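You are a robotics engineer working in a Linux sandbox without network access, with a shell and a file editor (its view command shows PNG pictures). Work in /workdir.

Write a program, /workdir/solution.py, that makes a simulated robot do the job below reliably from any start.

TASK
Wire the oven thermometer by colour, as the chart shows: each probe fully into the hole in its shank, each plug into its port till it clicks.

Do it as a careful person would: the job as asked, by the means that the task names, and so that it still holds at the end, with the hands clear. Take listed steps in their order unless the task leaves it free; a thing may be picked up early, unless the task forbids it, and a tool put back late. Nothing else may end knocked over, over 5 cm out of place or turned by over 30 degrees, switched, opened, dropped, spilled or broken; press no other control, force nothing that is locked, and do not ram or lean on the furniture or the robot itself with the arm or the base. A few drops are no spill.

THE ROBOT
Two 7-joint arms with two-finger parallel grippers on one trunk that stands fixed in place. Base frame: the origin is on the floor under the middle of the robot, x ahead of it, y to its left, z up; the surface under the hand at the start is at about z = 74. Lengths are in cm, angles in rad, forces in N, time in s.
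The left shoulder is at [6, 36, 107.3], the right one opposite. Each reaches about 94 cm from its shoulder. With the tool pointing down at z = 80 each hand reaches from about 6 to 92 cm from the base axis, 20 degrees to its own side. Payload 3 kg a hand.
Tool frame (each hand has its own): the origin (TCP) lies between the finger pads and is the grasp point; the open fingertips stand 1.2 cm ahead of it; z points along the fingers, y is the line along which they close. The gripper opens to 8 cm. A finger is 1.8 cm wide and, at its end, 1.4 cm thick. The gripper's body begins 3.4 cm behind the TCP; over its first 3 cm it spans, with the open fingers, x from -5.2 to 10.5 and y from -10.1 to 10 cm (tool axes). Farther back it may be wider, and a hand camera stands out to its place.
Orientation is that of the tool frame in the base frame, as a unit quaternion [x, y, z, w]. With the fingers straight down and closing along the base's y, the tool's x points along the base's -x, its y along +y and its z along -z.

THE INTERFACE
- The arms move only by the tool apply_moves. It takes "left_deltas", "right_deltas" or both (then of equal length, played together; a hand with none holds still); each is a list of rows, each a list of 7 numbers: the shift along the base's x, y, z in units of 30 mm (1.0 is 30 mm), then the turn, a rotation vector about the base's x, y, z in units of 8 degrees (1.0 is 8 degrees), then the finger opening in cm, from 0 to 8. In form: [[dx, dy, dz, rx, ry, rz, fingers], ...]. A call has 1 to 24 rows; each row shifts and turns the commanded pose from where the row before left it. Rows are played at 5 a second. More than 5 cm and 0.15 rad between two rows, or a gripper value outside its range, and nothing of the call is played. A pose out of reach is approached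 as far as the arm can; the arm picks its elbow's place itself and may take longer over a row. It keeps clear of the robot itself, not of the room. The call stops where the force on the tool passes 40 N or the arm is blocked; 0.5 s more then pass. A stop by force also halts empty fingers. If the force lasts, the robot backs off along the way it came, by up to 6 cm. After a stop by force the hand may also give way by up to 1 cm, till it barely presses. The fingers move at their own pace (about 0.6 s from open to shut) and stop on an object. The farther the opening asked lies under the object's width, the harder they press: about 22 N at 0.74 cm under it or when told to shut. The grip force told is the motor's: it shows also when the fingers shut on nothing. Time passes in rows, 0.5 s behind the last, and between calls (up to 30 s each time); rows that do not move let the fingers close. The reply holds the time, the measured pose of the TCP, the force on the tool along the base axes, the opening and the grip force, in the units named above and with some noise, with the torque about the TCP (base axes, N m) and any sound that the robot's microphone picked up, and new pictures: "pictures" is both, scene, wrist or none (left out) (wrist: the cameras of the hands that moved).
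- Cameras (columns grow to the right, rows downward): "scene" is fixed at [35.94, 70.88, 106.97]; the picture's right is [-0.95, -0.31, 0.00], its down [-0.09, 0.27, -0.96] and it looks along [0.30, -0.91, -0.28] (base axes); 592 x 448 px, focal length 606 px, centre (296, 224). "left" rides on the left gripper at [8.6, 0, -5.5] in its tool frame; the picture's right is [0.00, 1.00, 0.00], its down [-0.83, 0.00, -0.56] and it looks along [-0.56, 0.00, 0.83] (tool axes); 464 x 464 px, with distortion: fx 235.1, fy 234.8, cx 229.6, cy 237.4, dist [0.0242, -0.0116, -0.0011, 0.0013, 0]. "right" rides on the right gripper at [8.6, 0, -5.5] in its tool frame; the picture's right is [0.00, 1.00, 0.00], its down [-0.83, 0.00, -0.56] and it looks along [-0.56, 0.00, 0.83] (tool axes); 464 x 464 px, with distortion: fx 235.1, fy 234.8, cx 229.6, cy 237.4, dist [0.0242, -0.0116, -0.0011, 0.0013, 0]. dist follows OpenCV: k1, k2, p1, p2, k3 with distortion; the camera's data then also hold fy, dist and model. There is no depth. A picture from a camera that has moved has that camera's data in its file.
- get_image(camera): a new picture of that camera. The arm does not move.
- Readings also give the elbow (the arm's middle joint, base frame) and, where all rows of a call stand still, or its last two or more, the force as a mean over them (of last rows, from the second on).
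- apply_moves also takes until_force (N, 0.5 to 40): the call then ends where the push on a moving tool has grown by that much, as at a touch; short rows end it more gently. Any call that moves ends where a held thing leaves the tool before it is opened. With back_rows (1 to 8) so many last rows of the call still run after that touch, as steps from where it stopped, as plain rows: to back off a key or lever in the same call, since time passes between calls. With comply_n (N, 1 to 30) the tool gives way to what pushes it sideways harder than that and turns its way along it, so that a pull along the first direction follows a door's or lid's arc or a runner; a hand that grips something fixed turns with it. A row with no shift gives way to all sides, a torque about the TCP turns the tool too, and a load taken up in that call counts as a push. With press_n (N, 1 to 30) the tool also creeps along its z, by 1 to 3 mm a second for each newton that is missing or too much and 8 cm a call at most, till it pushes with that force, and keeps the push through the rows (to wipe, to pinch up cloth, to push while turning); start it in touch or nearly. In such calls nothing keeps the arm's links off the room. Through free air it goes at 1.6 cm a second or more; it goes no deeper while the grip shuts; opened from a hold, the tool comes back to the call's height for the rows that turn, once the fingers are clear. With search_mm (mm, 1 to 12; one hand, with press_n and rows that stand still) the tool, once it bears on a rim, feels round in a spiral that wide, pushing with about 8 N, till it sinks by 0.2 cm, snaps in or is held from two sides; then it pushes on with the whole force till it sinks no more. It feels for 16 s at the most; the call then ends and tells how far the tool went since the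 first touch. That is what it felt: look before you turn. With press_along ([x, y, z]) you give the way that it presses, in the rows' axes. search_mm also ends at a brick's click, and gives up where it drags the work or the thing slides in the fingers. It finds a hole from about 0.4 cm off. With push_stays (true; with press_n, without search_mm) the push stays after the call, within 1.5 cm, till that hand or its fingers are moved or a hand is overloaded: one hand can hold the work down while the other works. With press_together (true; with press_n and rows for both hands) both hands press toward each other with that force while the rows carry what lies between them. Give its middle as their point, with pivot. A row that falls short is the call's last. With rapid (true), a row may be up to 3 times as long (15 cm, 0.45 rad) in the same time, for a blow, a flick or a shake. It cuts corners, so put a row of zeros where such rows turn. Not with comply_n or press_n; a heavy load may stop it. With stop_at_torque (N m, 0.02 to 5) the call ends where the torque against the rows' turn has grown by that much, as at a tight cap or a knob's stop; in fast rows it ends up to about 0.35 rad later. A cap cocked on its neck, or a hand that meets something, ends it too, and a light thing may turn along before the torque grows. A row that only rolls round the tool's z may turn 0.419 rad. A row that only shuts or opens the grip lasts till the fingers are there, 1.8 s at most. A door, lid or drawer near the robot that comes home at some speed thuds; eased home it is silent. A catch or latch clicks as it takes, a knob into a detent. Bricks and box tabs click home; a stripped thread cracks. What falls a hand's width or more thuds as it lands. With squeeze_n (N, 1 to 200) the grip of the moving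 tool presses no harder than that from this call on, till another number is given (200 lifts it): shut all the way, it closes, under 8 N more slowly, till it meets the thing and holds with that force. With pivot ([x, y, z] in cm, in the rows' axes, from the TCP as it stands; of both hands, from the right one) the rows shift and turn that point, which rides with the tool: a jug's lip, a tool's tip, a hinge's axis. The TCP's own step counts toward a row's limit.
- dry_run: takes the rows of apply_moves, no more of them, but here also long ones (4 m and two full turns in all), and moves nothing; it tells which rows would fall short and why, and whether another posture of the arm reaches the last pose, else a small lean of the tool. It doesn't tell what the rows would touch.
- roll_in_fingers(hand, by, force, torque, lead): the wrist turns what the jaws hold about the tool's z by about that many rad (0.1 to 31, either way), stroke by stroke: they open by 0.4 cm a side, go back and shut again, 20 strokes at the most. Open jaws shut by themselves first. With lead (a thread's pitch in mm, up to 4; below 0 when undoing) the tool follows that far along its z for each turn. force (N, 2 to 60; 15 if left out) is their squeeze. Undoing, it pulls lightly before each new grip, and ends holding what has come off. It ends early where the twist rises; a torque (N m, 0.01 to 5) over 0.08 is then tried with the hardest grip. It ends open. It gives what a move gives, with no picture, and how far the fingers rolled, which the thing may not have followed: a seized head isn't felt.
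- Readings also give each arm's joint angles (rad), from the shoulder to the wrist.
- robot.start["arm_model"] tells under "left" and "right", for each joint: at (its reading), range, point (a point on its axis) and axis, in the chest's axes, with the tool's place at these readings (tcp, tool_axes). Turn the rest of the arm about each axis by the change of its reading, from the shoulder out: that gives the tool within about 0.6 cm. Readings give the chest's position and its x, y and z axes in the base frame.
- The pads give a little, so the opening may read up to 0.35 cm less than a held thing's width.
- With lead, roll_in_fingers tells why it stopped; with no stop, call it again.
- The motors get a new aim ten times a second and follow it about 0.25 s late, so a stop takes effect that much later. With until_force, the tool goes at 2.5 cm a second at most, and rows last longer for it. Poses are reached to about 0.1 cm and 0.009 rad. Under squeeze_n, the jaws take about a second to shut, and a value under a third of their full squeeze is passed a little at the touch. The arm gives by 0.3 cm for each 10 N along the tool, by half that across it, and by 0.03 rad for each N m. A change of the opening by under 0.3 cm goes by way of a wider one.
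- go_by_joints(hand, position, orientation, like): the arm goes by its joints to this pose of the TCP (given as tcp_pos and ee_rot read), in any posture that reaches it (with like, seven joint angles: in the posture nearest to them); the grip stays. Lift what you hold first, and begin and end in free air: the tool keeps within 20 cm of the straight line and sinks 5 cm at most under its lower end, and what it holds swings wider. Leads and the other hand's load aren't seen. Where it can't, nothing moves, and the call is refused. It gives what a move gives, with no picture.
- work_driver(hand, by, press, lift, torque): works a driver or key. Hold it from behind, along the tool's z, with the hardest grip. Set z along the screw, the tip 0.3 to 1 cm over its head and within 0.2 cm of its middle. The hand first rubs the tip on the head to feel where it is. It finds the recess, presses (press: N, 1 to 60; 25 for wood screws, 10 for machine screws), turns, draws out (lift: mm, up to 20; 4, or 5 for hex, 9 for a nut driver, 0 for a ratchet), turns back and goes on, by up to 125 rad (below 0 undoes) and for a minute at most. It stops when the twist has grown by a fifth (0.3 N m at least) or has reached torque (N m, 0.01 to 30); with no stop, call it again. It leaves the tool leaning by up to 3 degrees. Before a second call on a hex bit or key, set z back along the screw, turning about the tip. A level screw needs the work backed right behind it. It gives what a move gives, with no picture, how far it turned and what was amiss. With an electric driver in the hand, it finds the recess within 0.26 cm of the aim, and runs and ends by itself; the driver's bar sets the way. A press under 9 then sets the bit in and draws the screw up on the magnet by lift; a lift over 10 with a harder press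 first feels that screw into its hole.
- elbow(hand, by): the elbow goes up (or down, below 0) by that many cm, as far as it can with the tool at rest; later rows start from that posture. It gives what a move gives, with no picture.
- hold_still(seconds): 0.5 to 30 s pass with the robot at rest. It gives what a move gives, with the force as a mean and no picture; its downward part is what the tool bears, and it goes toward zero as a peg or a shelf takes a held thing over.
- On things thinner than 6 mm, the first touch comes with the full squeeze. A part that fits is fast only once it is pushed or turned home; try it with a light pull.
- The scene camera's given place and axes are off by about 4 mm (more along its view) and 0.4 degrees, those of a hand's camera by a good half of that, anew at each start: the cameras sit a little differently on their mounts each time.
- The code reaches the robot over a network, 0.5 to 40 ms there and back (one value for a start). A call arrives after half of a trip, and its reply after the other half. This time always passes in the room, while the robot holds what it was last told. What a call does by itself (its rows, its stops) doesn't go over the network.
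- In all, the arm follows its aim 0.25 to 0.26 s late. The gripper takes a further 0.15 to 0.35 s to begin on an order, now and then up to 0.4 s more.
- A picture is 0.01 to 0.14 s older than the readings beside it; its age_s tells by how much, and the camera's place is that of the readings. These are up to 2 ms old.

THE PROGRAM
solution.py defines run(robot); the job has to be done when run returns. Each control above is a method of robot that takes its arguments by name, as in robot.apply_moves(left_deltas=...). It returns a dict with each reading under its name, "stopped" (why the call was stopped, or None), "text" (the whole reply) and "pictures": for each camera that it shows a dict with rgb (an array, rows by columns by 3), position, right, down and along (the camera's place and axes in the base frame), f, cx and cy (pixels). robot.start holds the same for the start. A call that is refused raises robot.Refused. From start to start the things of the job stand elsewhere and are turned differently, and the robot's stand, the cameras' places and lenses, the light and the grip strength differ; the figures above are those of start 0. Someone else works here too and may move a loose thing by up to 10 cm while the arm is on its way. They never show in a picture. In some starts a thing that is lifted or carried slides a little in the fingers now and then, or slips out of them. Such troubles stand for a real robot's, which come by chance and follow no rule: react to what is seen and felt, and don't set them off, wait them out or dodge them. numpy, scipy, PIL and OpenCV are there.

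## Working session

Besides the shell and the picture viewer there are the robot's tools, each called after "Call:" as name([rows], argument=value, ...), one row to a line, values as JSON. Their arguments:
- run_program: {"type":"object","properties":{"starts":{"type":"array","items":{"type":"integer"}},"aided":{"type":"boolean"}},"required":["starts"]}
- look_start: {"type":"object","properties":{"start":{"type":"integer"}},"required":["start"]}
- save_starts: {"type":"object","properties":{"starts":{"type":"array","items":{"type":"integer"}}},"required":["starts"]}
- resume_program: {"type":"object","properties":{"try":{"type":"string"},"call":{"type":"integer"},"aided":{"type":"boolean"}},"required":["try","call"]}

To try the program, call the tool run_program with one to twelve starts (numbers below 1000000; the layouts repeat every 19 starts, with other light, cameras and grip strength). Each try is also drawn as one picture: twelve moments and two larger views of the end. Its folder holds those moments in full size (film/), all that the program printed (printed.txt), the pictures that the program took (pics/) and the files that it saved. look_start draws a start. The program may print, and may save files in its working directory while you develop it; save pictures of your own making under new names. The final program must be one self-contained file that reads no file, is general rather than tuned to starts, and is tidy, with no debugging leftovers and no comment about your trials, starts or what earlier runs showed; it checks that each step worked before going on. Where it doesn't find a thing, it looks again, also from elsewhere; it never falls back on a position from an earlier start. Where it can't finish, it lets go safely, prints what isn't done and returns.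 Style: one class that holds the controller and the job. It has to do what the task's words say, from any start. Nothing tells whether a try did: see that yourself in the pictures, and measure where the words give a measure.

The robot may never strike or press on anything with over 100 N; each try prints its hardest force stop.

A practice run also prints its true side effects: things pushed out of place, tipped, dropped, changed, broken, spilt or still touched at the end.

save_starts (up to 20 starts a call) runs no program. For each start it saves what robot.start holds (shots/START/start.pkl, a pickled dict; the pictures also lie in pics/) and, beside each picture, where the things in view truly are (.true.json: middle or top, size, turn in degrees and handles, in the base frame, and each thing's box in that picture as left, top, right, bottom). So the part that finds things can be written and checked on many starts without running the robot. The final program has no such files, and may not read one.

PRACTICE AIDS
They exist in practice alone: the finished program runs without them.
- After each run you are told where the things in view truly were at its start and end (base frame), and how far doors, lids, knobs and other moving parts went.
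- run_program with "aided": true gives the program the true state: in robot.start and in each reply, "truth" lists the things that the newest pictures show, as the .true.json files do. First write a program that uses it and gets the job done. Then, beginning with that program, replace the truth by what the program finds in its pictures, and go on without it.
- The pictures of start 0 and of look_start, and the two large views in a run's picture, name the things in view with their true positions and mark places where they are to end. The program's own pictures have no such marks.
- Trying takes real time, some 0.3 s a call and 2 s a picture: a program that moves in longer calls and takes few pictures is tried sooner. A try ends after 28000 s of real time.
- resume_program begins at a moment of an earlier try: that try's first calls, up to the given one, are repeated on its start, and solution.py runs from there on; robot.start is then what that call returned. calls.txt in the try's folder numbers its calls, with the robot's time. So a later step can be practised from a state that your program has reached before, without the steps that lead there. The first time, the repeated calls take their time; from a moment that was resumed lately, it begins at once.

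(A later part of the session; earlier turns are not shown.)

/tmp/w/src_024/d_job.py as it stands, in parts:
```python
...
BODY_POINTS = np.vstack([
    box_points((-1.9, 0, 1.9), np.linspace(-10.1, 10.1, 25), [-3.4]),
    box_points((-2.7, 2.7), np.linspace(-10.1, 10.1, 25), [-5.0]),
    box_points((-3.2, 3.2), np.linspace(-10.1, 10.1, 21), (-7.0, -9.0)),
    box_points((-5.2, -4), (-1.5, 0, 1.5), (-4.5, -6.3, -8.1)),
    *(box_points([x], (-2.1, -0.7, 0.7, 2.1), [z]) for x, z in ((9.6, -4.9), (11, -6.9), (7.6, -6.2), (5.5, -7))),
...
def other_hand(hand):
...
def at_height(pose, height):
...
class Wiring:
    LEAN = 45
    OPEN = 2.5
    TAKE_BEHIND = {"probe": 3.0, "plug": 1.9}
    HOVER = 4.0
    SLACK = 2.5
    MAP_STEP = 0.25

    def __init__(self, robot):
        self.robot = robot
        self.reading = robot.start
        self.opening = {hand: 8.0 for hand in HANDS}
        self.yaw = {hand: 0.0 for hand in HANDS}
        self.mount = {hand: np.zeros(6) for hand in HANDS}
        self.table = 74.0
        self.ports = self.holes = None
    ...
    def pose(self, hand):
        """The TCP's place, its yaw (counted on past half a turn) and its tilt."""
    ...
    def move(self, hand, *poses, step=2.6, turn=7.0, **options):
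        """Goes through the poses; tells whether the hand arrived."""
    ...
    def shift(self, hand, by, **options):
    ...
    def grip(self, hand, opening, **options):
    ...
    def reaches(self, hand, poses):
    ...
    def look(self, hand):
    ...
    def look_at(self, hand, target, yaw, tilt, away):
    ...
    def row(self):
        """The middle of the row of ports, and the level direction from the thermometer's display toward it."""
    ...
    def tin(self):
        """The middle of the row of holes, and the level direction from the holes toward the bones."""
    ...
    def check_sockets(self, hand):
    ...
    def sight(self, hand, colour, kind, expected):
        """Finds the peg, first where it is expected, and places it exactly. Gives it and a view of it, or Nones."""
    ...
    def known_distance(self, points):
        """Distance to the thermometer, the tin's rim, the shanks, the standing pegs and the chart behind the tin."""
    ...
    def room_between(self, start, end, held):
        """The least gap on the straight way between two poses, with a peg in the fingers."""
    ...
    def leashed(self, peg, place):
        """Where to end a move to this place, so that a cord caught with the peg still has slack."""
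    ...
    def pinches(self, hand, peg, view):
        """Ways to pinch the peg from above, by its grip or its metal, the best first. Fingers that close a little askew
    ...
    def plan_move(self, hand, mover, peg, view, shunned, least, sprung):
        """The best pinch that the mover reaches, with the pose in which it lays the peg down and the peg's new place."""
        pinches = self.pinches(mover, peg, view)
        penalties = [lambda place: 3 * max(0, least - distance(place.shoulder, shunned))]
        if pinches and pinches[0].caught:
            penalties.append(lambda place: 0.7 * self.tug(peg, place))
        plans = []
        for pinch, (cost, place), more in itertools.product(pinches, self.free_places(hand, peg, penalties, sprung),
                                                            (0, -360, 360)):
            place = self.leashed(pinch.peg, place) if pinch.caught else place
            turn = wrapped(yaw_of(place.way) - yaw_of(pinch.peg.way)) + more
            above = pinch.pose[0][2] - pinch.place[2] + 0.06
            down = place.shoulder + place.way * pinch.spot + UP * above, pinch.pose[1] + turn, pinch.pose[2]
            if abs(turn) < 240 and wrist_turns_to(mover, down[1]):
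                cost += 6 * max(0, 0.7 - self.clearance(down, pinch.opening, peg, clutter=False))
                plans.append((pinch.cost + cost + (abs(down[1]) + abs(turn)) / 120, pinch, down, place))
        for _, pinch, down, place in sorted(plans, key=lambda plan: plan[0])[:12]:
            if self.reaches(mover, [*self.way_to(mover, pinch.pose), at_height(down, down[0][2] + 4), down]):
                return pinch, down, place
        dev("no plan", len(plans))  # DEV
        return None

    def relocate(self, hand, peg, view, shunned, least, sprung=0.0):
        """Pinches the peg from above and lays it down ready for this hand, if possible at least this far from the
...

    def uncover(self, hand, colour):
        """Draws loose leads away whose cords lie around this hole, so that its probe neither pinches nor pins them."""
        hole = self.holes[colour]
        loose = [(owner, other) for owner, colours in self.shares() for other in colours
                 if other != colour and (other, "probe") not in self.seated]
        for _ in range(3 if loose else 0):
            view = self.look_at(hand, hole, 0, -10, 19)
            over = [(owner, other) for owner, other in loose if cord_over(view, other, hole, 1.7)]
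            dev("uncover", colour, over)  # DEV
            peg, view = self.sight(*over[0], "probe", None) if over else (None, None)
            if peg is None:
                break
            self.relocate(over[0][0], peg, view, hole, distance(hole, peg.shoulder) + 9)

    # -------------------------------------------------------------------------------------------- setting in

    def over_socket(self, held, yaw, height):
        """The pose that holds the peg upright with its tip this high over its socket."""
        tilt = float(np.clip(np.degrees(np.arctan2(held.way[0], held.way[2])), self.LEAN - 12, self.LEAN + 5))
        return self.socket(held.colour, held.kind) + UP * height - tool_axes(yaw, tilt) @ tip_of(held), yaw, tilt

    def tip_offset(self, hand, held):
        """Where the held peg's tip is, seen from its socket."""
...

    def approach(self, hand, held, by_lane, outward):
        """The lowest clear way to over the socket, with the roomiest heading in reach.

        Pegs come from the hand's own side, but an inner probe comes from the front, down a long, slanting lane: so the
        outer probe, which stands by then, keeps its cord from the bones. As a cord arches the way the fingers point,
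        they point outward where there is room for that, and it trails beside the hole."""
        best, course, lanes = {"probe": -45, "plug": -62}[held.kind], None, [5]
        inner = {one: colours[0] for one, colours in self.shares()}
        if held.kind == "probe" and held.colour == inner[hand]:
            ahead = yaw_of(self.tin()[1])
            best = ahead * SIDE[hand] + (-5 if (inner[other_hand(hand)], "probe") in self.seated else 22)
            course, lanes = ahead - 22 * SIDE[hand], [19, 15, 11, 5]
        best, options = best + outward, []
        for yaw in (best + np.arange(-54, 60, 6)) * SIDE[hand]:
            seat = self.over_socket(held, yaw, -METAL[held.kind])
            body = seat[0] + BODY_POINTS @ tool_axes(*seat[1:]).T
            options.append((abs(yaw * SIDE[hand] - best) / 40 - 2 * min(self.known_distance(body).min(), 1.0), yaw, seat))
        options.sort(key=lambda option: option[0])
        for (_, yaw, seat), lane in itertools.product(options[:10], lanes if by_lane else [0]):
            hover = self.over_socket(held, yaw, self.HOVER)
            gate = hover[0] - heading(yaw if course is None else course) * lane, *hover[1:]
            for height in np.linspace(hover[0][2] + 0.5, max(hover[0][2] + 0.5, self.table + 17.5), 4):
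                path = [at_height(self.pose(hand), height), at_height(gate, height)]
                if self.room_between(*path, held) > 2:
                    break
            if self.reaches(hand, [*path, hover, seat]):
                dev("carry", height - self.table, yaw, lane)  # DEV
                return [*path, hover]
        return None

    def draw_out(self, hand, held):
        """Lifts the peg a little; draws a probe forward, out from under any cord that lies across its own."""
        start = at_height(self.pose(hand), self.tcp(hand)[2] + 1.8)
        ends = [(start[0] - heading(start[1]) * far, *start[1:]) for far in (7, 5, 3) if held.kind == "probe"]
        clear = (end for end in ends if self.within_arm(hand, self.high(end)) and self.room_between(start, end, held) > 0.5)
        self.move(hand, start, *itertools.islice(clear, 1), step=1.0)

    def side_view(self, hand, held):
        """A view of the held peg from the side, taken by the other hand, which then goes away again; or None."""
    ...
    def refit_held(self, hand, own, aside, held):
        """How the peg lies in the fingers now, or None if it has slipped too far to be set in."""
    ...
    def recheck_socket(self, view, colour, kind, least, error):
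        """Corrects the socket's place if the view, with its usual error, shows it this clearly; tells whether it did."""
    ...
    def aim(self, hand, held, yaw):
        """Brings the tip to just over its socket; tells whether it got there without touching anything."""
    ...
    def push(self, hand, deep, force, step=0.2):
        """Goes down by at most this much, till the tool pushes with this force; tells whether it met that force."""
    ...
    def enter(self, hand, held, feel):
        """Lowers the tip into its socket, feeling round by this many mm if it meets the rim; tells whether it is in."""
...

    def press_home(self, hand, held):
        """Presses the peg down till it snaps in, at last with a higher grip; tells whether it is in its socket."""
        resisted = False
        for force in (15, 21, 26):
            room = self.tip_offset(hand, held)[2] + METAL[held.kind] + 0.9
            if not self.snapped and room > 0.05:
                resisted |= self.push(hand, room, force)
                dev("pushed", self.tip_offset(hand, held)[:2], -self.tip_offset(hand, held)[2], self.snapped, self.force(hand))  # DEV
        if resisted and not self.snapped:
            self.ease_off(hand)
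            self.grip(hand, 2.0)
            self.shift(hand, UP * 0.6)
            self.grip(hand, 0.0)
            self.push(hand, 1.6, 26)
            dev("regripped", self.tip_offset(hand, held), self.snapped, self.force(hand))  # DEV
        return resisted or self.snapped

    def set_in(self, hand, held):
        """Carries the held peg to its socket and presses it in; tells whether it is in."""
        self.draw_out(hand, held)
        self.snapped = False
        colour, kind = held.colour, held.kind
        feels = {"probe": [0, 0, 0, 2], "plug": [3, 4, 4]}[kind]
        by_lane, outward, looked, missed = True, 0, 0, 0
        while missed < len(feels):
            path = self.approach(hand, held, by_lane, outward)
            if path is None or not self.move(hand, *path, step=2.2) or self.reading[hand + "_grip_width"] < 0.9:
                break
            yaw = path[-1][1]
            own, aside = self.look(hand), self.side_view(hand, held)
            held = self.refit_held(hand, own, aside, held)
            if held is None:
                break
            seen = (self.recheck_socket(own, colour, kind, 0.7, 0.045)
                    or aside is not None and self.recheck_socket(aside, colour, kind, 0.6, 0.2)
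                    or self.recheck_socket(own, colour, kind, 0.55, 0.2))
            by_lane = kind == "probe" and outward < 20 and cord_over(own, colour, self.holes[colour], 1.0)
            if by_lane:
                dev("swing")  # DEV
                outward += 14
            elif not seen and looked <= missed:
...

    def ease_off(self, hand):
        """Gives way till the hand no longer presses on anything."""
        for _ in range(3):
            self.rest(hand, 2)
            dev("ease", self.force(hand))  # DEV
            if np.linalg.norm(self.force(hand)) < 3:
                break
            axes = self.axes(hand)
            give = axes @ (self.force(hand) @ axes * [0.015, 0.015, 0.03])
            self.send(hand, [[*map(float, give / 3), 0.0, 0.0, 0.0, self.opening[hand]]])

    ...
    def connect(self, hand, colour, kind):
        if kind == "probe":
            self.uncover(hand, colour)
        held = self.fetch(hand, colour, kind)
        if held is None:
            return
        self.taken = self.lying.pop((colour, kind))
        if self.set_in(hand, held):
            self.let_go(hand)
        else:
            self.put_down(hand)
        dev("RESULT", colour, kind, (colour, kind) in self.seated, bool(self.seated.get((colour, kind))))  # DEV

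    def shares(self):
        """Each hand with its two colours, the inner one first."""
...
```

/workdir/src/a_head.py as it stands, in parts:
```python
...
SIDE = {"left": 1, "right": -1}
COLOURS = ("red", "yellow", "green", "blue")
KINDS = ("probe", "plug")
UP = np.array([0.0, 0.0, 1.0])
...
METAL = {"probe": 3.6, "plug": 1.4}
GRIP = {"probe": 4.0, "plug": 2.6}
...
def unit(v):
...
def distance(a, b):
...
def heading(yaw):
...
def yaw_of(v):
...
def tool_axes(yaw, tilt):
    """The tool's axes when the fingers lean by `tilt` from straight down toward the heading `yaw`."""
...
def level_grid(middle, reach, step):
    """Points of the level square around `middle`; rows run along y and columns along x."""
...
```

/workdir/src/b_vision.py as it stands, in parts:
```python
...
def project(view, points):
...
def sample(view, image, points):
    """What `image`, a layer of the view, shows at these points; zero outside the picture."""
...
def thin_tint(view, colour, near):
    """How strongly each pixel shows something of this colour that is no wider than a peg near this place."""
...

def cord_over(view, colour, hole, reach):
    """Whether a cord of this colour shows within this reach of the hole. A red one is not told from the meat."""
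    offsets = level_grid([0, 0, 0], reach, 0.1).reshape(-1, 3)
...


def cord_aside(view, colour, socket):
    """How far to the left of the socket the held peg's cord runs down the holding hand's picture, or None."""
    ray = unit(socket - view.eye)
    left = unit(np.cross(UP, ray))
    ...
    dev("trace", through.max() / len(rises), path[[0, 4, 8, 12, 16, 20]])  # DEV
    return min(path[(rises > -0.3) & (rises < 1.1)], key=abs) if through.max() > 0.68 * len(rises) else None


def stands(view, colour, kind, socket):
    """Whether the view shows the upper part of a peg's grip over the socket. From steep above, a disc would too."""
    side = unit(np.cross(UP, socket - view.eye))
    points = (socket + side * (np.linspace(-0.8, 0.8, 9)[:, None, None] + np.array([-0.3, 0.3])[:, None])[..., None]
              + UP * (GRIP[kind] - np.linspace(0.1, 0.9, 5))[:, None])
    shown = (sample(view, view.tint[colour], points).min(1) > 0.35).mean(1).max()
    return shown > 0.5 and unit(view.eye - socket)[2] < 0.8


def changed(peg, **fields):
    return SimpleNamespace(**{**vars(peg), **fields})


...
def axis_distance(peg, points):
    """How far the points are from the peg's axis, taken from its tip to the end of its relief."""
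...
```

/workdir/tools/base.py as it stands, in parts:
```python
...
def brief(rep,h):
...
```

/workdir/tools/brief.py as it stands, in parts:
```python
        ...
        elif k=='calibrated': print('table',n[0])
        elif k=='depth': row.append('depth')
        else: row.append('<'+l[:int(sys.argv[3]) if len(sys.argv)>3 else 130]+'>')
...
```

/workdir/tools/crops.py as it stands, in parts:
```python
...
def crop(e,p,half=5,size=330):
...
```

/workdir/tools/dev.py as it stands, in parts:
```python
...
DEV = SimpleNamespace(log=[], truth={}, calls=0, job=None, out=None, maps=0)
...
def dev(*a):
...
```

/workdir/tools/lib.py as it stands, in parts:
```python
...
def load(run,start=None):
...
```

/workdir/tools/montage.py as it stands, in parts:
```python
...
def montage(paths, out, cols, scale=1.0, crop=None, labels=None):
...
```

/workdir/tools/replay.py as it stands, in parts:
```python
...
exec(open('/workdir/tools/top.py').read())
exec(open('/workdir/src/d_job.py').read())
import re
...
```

View /workdir/view/a.png

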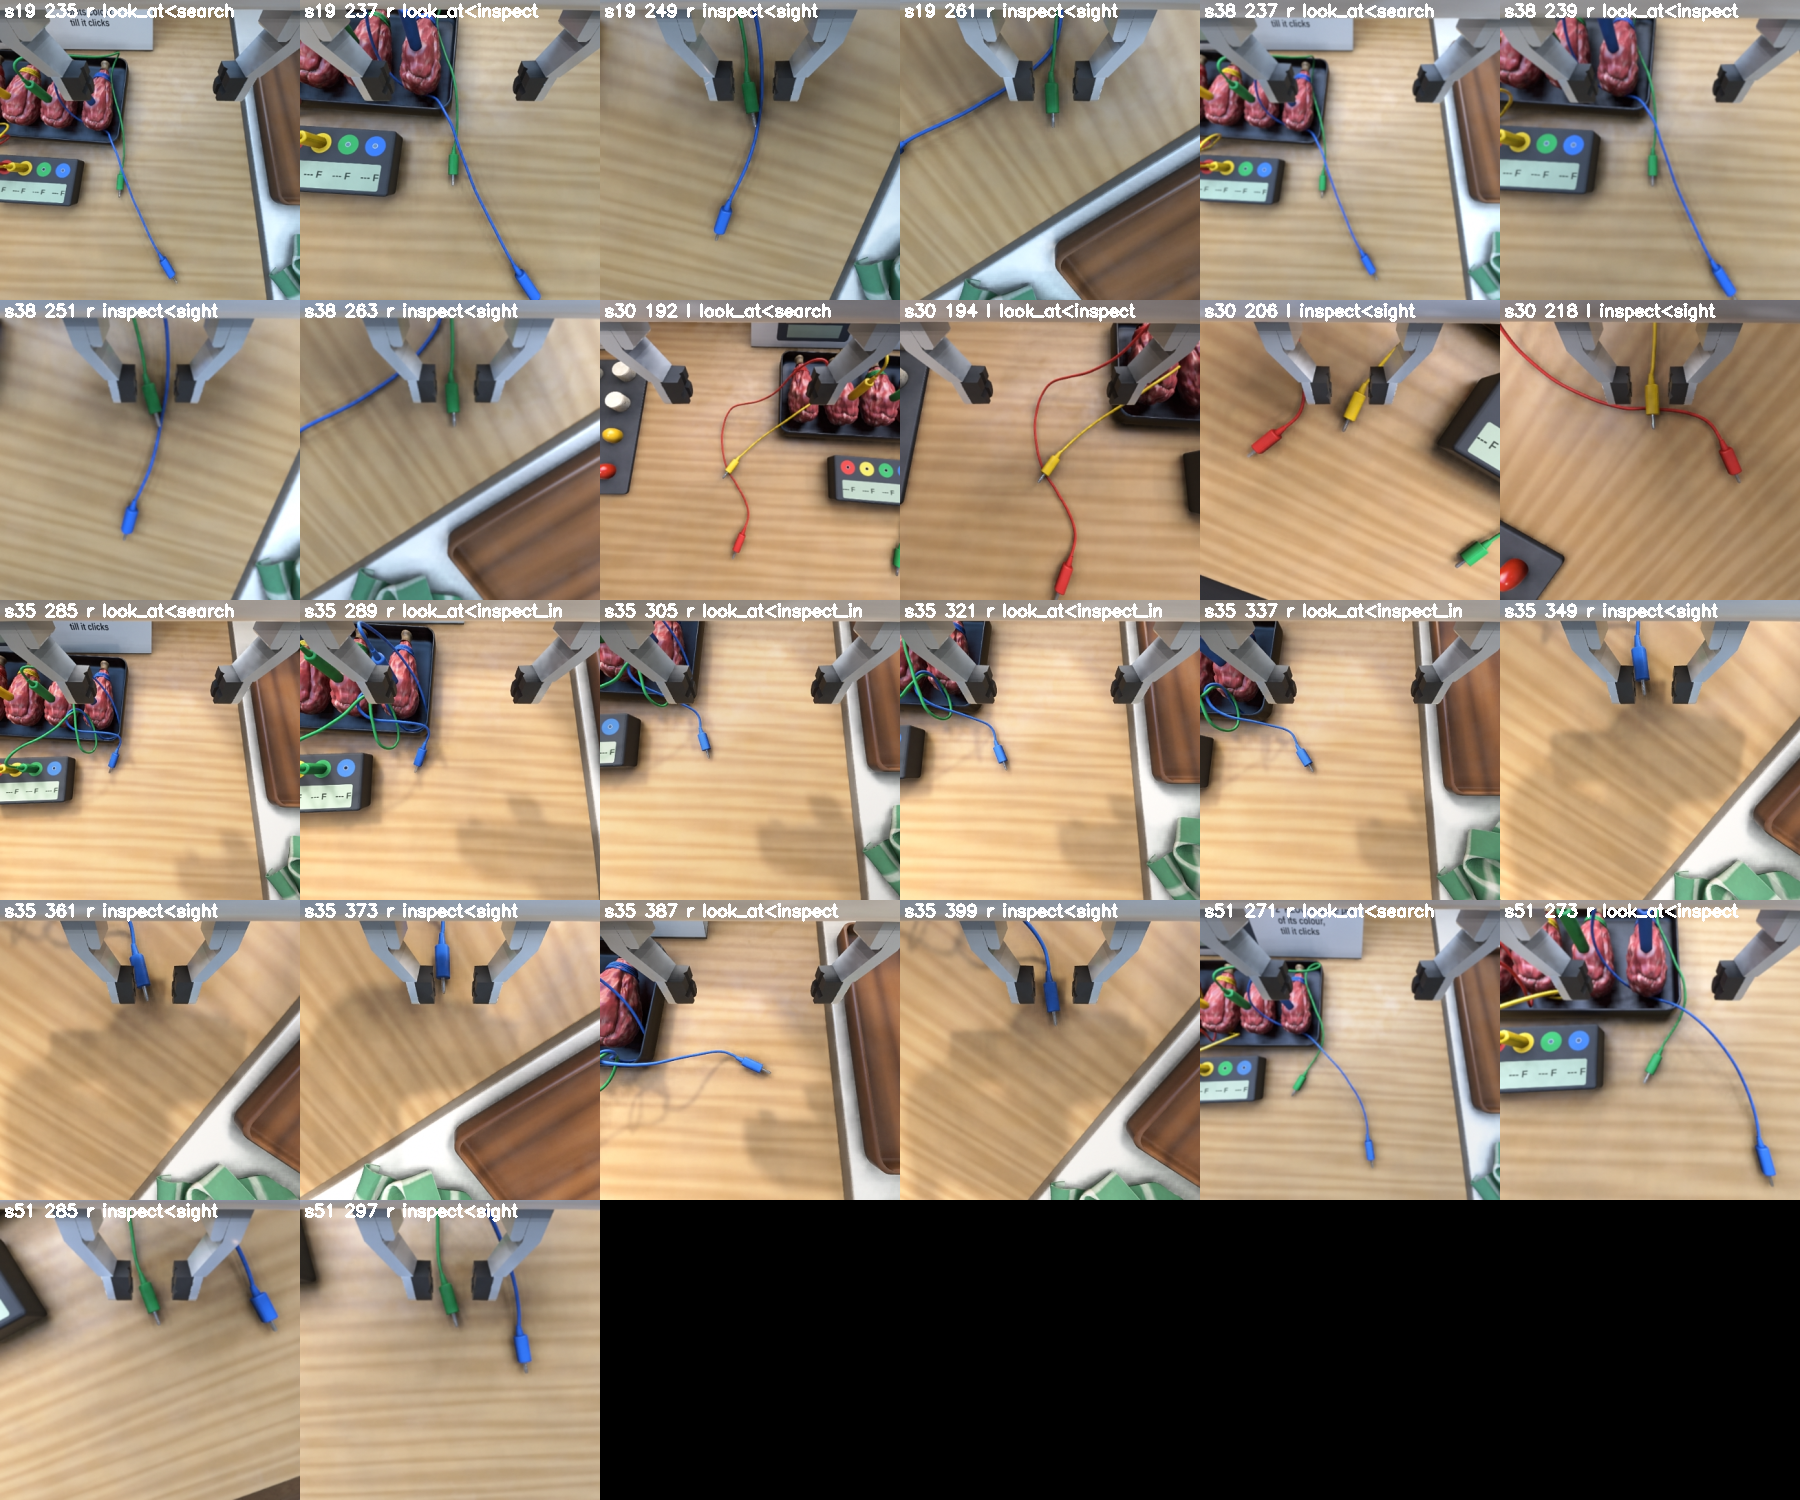

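```bash
cd /workdir && cat > /tmp/t13.py <<'E'
exec(open('/workdir/tools/crops.py').read())
ims=[];lab=[]
d,L=load(24,37); H=[e for e in L if e['holes']][3]['holes']; print(H['red'],L[-1]['ports']['red'])
for e in L:
    if e['call']>60 and any(k in e['tag'] for k in('check_s','search','review','uncover')) and e['call']<300 or e['call'] in(267,270,361):
        v=ev(e)
        if sample(v,v.seen,(H['red']+[4,0,0])[None]).max()>=0 and 0<project(v,H['red'])[0]<464:
            ims.append(crop(e,H['red']+[2,1,0],13,380)); lab.append(f"{e['call']} {e['cam'][0]} {e['tag'][:18]}")
montage(ims[-12:],'/workdir/view/a.png',4,1.0,None,labels=lab[-12:])
E
python3 /tmp/t13.py
```

```text
[69.97  9.66 79.9 ] [59.1   1.66 77.21]
```

View /workdir/view/a.png

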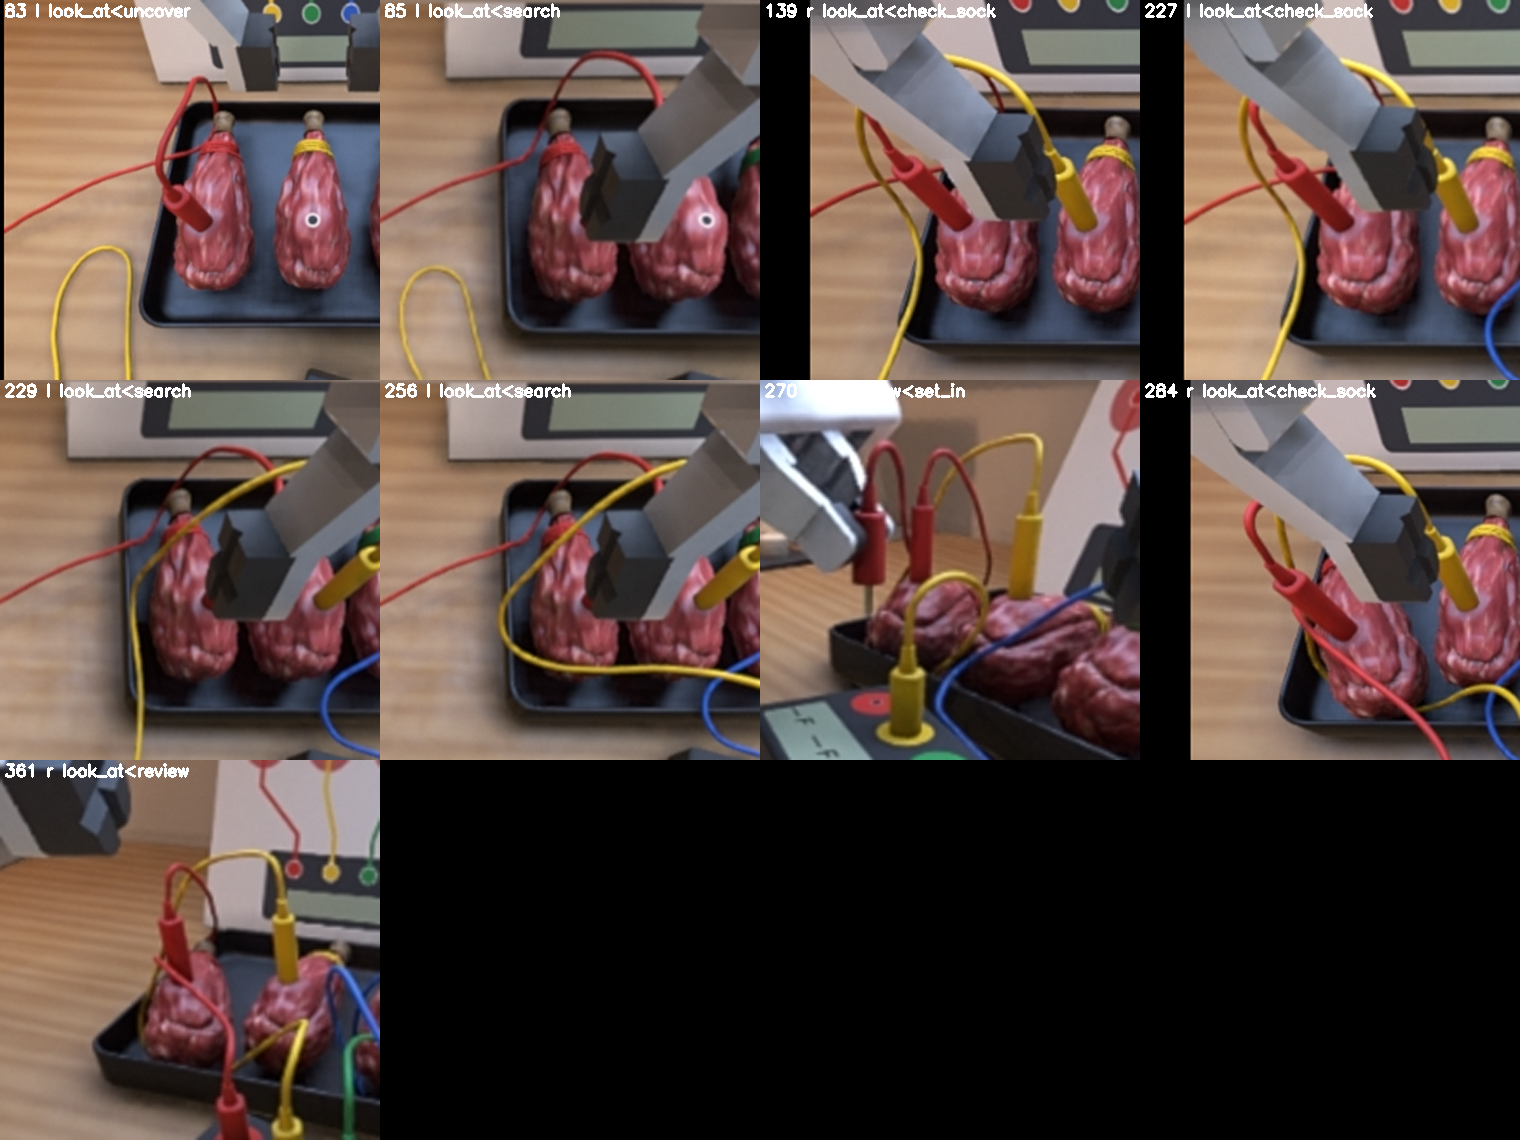

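```bash
cd /workdir && cat > /tmp/t14.py <<'E'
exec(open('/workdir/tools/crops.py').read())
out=[]
for run in (17,24):
  for d in sorted(glob.glob(f'/workdir/runs/{run:03d}_*')):
    L=pickle.load(open(d+'/log.pkl','rb')); s=int(d.split('start')[-1])
    for e in L:
        if not('uncover' in e['tag'] or 'check_s' in e['tag']): continue
        v=ev(e); kind='probe' if sum(k[1]=='probe' for k in e['seated'])<4 else 'plug'
        S=e['holes'] if kind=='probe' else e['ports']; reach=1.7 if kind=='probe' else 1.3
        off=level_grid([0,0,0],reach,0.1).reshape(-1,3); off=off[np.linalg.norm(off,axis=1)<reach]
        for c in COLOURS:
            if (c,kind) in e['seated']: continue
            for o in COLOURS:
                if o==c or (o,kind) in e['seated'] or (o,kind)==('red','probe'): continue
                val=np.sort(sample(v,thin_tint(v,o,S[c]),S[c]+off))[-8]
                if val>0.15: out.append((val,s,e['call'],kind,c,o,crop(e,S[c],4,160)))
out.sort(key=lambda r:-r[0]); print(len(out))
montage([r[-1] for r in out[:40]],'/workdir/view/a.png',10,1.0,None,labels=['%.2f s%d %s/%s'%(r[0],r[1],r[4][0],r[5][0]) for r in out[:40]])
E
python3 /tmp/t14.py; for r in 017 024; do python3 tools/brief.py $r | grep -o "met[-0-9.]* \(sear([^)]*) \)\?push([^)]*) \(<[^>]*> \)\?push.*s\] " | sed 's/<[^>]*>//' | cut -c1-150; done
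```

```text
14
met1.36 push(0.04,3.41,2N)  push(0.12,3.52,18N) e19 e11 e10 189s] 
met0.20 sear(0.06,1.21,0N) push(0.06,1.29,1N) push(0.04,1.44,0N) e2 633s] 
met1.34 push(0.02,2.48,-2N)  push(0.10,3.65,15N) e15 e8 e7 206s] 
met1.24 push(0.16,2.13,0N)  push(0.23,3.67,20N) e20 e12 e8 272s] 
met0.42 push(0.05,1.02,0N) push(0.04,1.34,-1N) e1 524s] 
met0.15 sear(0.36,1.23,0N) push(0.37,1.26,2N) push(0.38,1.28,2N) e4 e4 e1 366s] 
met1.19 push(0.02,2.02,-0N)  push(0.17,3.53,17N) e17 e12 e8 126s] 
met0.54 push(0.07,1.22,1N) push(0.09,1.22,2N) push(0.12,1.19,4N) e5 e1 461s] 
met-0.02 sear(0.27,0.76,0N) push(0.28,0.81,1N) push(0.24,1.31,0N) e1 580s] 
met1.38 push(0.09,3.35,2N)  push(0.11,3.59,18N) e18 e11 e10 335s] 
```

View /workdir/view/a.png

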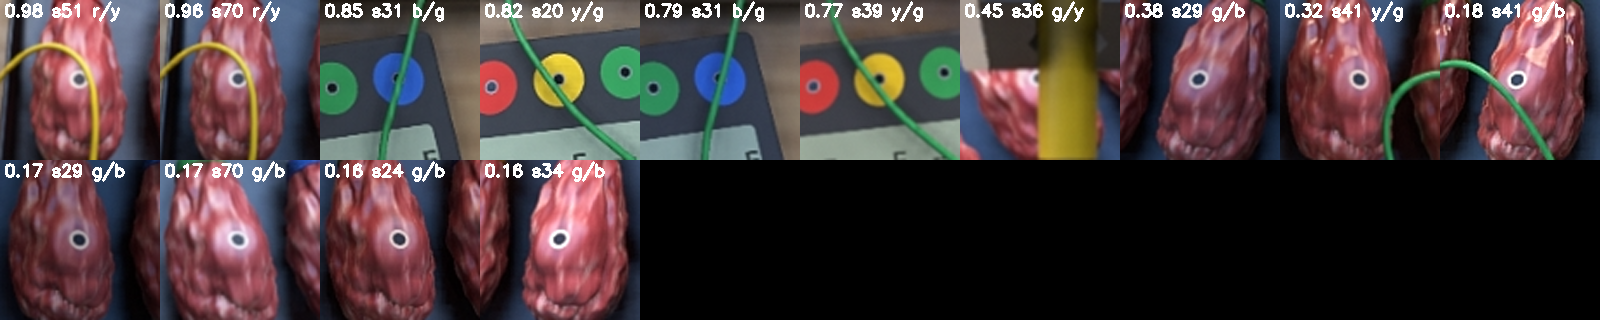

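```bash
cd /workdir && python3 - <<'E'
p='src/b_vision.py'; s=open(p).read()
a=s.index('def cord_over'); b=s.index('def cord_aside')
s=s[:a]+'''def cord_over(view, colour, socket, reach):
    """Whether a view from above shows a cord of this colour within this reach of the socket."""
    offsets = level_grid([0, 0, 0], reach, 0.1).reshape(-1, 3)
    radius = np.linalg.norm(offsets, axis=1)
    near = socket + offsets[(radius > 0.5) & (radius < reach)]
    return np.sum(sample(view, thin_tint(view, colour, socket), near) > 0.35) > 10


'''+s[b:]
s=s.replace("> 0.68 * len(rises)","> 0.73 * len(rises)")
open(p,'w').write(s)

p='src/d_job.py'; s=open(p).read()
a=s.index('    def uncover('); b=s.index('    # -------------------------------------------------------------------------------------------- setting in')
s=s[:a]+'''    def uncover(self, hand, colour, kind):
        """Draws loose leads away whose cords lie around this socket, so that its peg neither pinches nor pins them.
        A red cord is not told from the meat."""
        socket = self.socket(colour, kind)
        loose = [(owner, other) for owner, colours in self.shares() for other in colours
                 if other != colour and (other, kind) not in self.seated and (other, kind) != ("red", "probe")]
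        for _ in range(3 if loose else 0):
            self.opening[hand] = 8.0
            view = self.look_at(hand, socket, 0, -10, 21)
            over = [(owner, other) for owner, other in loose if cord_over(view, other, socket, self.BARE[kind])]
            dev("uncover", colour, over)  # DEV
            peg, view = self.sight(*over[0], kind, None) if over else (None, None)
            if peg is None:
                break
            if kind == "probe":
                self.relocate(over[0][0], peg, view, socket, distance(socket, peg.shoulder) + 9)
            else:
                self.relocate(over[0][0], peg, view, peg.shoulder, 12)

    def spread(self, hand, colour):
        """Moves a plug away that lies so near its probe's hole that the slack of the cord would come down on it."""
        hole, plug = self.holes[colour], self.lying.get((colour, "plug"))
        if plug and distance(plug.shoulder, hole) < 17:
            plug, view = self.sight(hand, colour, "plug", plug)
            dev("spread", colour)  # DEV
            if plug:
                self.relocate(hand, plug, view, hole, 23)

'''+s[b:]
s=s.replace('''    SLACK = 2.5
''','''    SLACK = 2.5
    BARE = {"probe": 1.7, "plug": 1.2}
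''')
s=s.replace('''        if kind == "probe":
            self.uncover(hand, colour)
        held''','''        self.uncover(hand, colour, kind)
        if kind == "probe":
            self.spread(hand, colour)
        held''')
# sticky leash
s=s.replace('''        if pinches and pinches[0].caught:
            penalties''','''        snagged = any(axis_distance(peg, failed) < 1 for failed in self.failed_pinches)
        if snagged or pinches and pinches[0].caught:
            penalties''')
s=s.replace("place = self.leashed(pinch.peg, place) if pinch.caught else place","place = self.leashed(pinch.peg, place) if snagged or pinch.caught else place")
# approach / carry
a=s.index('    def approach('); b=s.index('    def draw_out(')
s=s[:a]+'''    def way_in(self, hand, held):
        """The heading with which the peg is best set in; the course on which it comes (None: that heading), and
        lengths for this last stretch.

        Pegs come from the hand's own side, but an inner probe comes from the front, down a long, slanting lane: so the
        outer probe, which stands by then, keeps its cord from the bones. As a cord arches the way the fingers point,
        they point outward where there is room for that, and it trails beside the hole."""
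        inner = {one: colours[0] for one, colours in self.shares()}
        if held.kind == "plug" or held.colour != inner[hand]:
            return {"probe": -45, "plug": -62}[held.kind] * SIDE[hand], None, [5]
        ahead = yaw_of(self.tin()[1])
        outward = -5 if (inner[other_hand(hand)], "probe") in self.seated else 22
        return ahead + outward * SIDE[hand], ahead - 22 * SIDE[hand], [19, 15, 11, 5]

    def approach(self, hand, held, best, course=None, lanes=(0,)):
        """Takes the lowest clear way to over the socket, with a roomy heading near the best one. Gives that heading,
        or None if the peg didn't get there."""
        options = []
        for yaw in best + np.arange(-54, 60, 6):
            seat = self.over_socket(held, yaw, -METAL[held.kind])
            body = seat[0] + BODY_POINTS @ tool_axes(*seat[1:]).T
            options.append((abs(yaw - best) / 40 - 2 * min(self.known_distance(body).min(), 1.0), yaw, seat))
        options.sort(key=lambda option: option[0])
        for (_, yaw, seat), lane in itertools.product(options[:10], lanes):
            hover = self.over_socket(held, yaw, self.HOVER)
            gate = hover[0] - heading(yaw if course is None else course) * lane, *hover[1:]
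            for height in np.linspace(hover[0][2] + 0.5, max(hover[0][2] + 0.5, self.table + 17.5), 4):
                path = [at_height(self.pose(hand), height), at_height(gate, height)]
                if self.room_between(*path, held) > 2:
                    break
            if self.reaches(hand, [*path, hover, seat]):
                dev("carry", height - self.table, yaw, lane)  # DEV
                arrived = self.move(hand, *path, hover, step=2.2)
                return yaw if arrived and self.reading[hand + "_grip_width"] > 0.9 else None
        return None

    def shed_cord(self, hand, held, yaw):
        """Turns the hand till the peg's own cord hangs clear of the socket, where the grip would pinch it. Gives the
        heading, or None if the peg was lost, and the hand's view."""
        socket = self.socket(held.colour, held.kind)
        view = self.look(hand)
        aside = cord_aside(view, held.colour, socket)
        if abs(aside) > self.BARE["plug"]:
            return yaw, view
        tried, first, side = [(abs(aside), yaw)], yaw, 1 if aside > 0 else -1
        for wanted in side * np.array([2.1, 3.1, -2.1]):
            yaw = self.approach(hand, held, first + 18 * (wanted - aside))
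            if yaw is None:
                return None, view
            view = self.look(hand)
            tried.append((abs(cord_aside(view, held.colour, socket)), yaw))
            dev("shed", tried)  # DEV
            if tried[-1][0] > self.BARE["plug"]:
                return yaw, view
        return self.approach(hand, held, max(tried)[1]), self.look(hand)

'''+s[b:]
a=s.index('    def press_home('); b=s.index('    def ease_off(')
s=s[:a]+'''    def press_home(self, hand, held):
        """Presses the peg down till it snaps in, at last with a higher grip; tells whether it is in its socket.
        One that balked just short of its seat may have a cord under it, and does not count as surely home."""
        def short():
            return self.tip_offset(hand, held)[2] + METAL[held.kind]

        resisted = balked = False
        for force in (15, 21, 26):
            if not self.snapped and short() > -0.85:
                resisted |= self.push(hand, short() + 0.9, force)
                balked |= not self.snapped and 0.12 < short() < 0.32
                dev("pushed", self.tip_offset(hand, held)[:2], -self.tip_offset(hand, held)[2], self.snapped, self.force(hand))  # DEV
        if resisted and not self.snapped:
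            self.ease_off(hand)
            self.grip(hand, 2.0)
            self.shift(hand, UP * 0.6)
            self.grip(hand, 0.0)
            self.push(hand, 1.6, 26)
            dev("regripped", self.tip_offset(hand, held), self.snapped, self.force(hand))  # DEV
        if resisted or self.snapped:
            self.seated[held.colour, held.kind] = self.snapped and short() < 0.15 and not balked
            self.socket(held.colour, held.kind)[:2] += self.tip_offset(hand, held)[:2]
        return resisted or self.snapped

    def set_in(self, hand, held):
        """Carries the held peg to its socket and presses it in; tells whether it is in."""
        self.draw_out(hand, held)
        self.snapped = False
        colour, kind = held.colour, held.kind
        feels = {"probe": [0, 0, 0, 2], "plug": [3, 4, 4]}[kind]
        yaw, looked, missed = self.approach(hand, held, *self.way_in(hand, held)), 0, 0
        while yaw is not None:
            yaw, own = self.shed_cord(hand, held, yaw)
            if yaw is None:
                break
            aside = self.side_view(hand, held)
            held = self.refit_held(hand, own, aside, held)
            if held is None:
                break
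            seen = (self.recheck_socket(own, colour, kind, 0.7, 0.045)
                    or aside is not None and self.recheck_socket(aside, colour, kind, 0.6, 0.2)
                    or self.recheck_socket(own, colour, kind, 0.55, 0.2))
            if not seen and looked <= missed:
                self.check_sockets(hand)
                looked += 1
            elif self.aim(hand, held, yaw) and self.enter(hand, held, feels[missed]) and self.press_home(hand, held):
                return True
            else:
                self.shift(hand, UP * (self.HOVER - self.tip_offset(hand, held)[2]), step=1.0)
                missed += 1
            yaw = self.approach(hand, held, yaw) if missed < len(feels) else None
        return False

'''+s[b:]
open(p,'w').write(s)
p='src/b_vision.py'; s=open(p).read()
s=s.replace('''runs down the holding hand's picture, or None."""''','''runs down the holding hand's picture, if near."""''')
s=s.replace("len(rises) else None","len(rises) else np.inf")
open(p,'w').write(s)
p='tools/brief.py'; s=open(p).read()
s=s.replace("        elif k=='depth'","        elif k=='trace': row.append(f'T{n[2]}' if float(n[0])>.73 else 'T-')\n        elif k=='uncover': row.append('' if l.endswith('()') else '<'+l+'>')\n        elif k=='depth'")
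open(p,'w').write(s)
E
cat > /tmp/t15.py <<'E'
exec(open('/workdir/tools/crops.py').read())
d,L=load(24,29); ims=[]
for e in L:
    if 'review' in e['tag']:
        v=ev(e); S=e['holes']['blue']; ims.append(crop(e,S+UP*2,5,220))
        side = unit(np.cross(UP, S - v.eye))
        print(e['call'],e['cam'],stands(v,'blue','probe',S),unit(v.eye-S)[2].round(2),sample(v,v.tint['blue'],S+UP*3.5+side*np.linspace(-1.1,1.1,12)[:,None]))
montage(ims,'/workdir/view/a.png',7,1.0,None)
E
python3 /tmp/t15.py
```

```text
288 right False 0.54 [0.04 0.06 0.1  0.08 0.11 0.25 0.24 0.11 0.03 0.   0.04 0.15]
291 left False 0.5 [0.01 0.13 0.21 0.17 0.03 0.   0.   0.01 0.17 0.2  0.19 0.19]
294 right False 0.63 [0.13 0.47 0.55 0.3  0.08 0.   0.29 0.61 0.35 0.02 0.   0.  ]
297 left False 0.47 [0.   0.   0.   0.   0.   0.   0.13 0.58 0.55 0.23 0.05 0.  ]
300 right False 0.49 [0.   0.01 0.09 0.09 0.09 0.07 0.06 0.17 0.27 0.29 0.28 0.29]
303 left False 0.55 [0.02 0.   0.02 0.03 0.15 0.28 0.26 0.21 0.19 0.11 0.02 0.04]
305 left False 0.92 [0.   0.   0.04 1.   0.88 0.27 0.   0.   0.21 0.   0.   0.  ]
```

View /workdir/view/a.png

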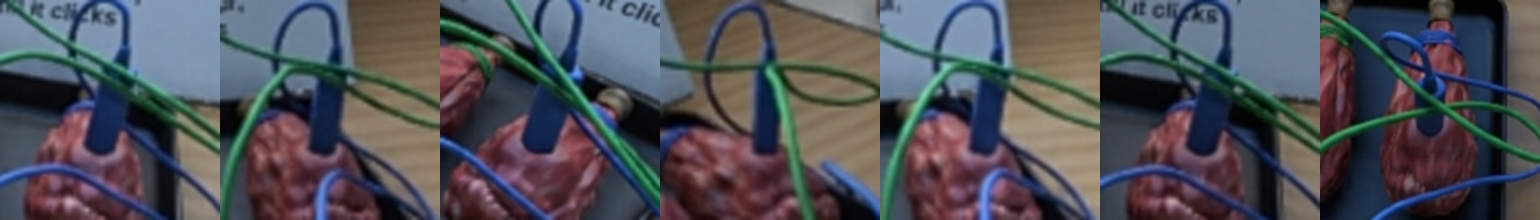

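```bash
cd /workdir && python3 - <<'E'
p='src/b_vision.py'; s=open(p).read()
a=s.index('def stands('); b=s.index('def changed(')
s=s[:a]+'''def stands(view, colour, kind, socket):
    """Whether the view shows a peg's grip upright over the socket. From steep above, a port's disc would too."""
    side = unit(np.cross(UP, socket - view.eye))
    heights = np.arange({"probe": 0.3, "plug": 1.7}[kind], GRIP[kind], 0.2)
    offsets = np.linspace(-0.8, 0.8, 9)[:, None, None] + np.array([-0.3, 0.3])[:, None]
    points = socket + side * offsets[..., None] + UP * heights[:, None]
    shown = (sample(view, view.tint[colour], points).min(1) > 0.3).mean(1).max()
    return shown > 0.5 and unit(view.eye - socket)[2] < 0.8


'''+s[b:]
open(p,'w').write(s)
E
cat > /tmp/t16.py <<'E'
exec(open('/workdir/tools/crops.py').read())
for run in (17,24):
  for d in sorted(glob.glob(f'/workdir/runs/{run:03d}_*')):
    L=pickle.load(open(d+'/log.pkl','rb')); R=[e for e in L if 'review' in e['tag']]; out=[]
    for e in R[:3]:
        v=ev(e); out.append([c[0]+k[1] for k in KINDS for c in COLOURS if not stands(v,c,k,(e['holes'] if k=='probe' else e['ports'])[c])])
    if out[0]: print(d[-11:],out)
E
python3 /tmp/t16.py; tools/build.sh dev; cp -r src /tmp/w/src_027
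```

```text
017_start20 [['rl'], []]
017_start21 [['rr']]
017_start23 [['br']]
017_start32 [['rr', 'gr'], ['gr'], ['rr', 'gr']]
024_start51 [['yr']]
024_start70 [['gr', 'yl'], ['gr', 'br'], ['gr']]
1627 solution.py
```

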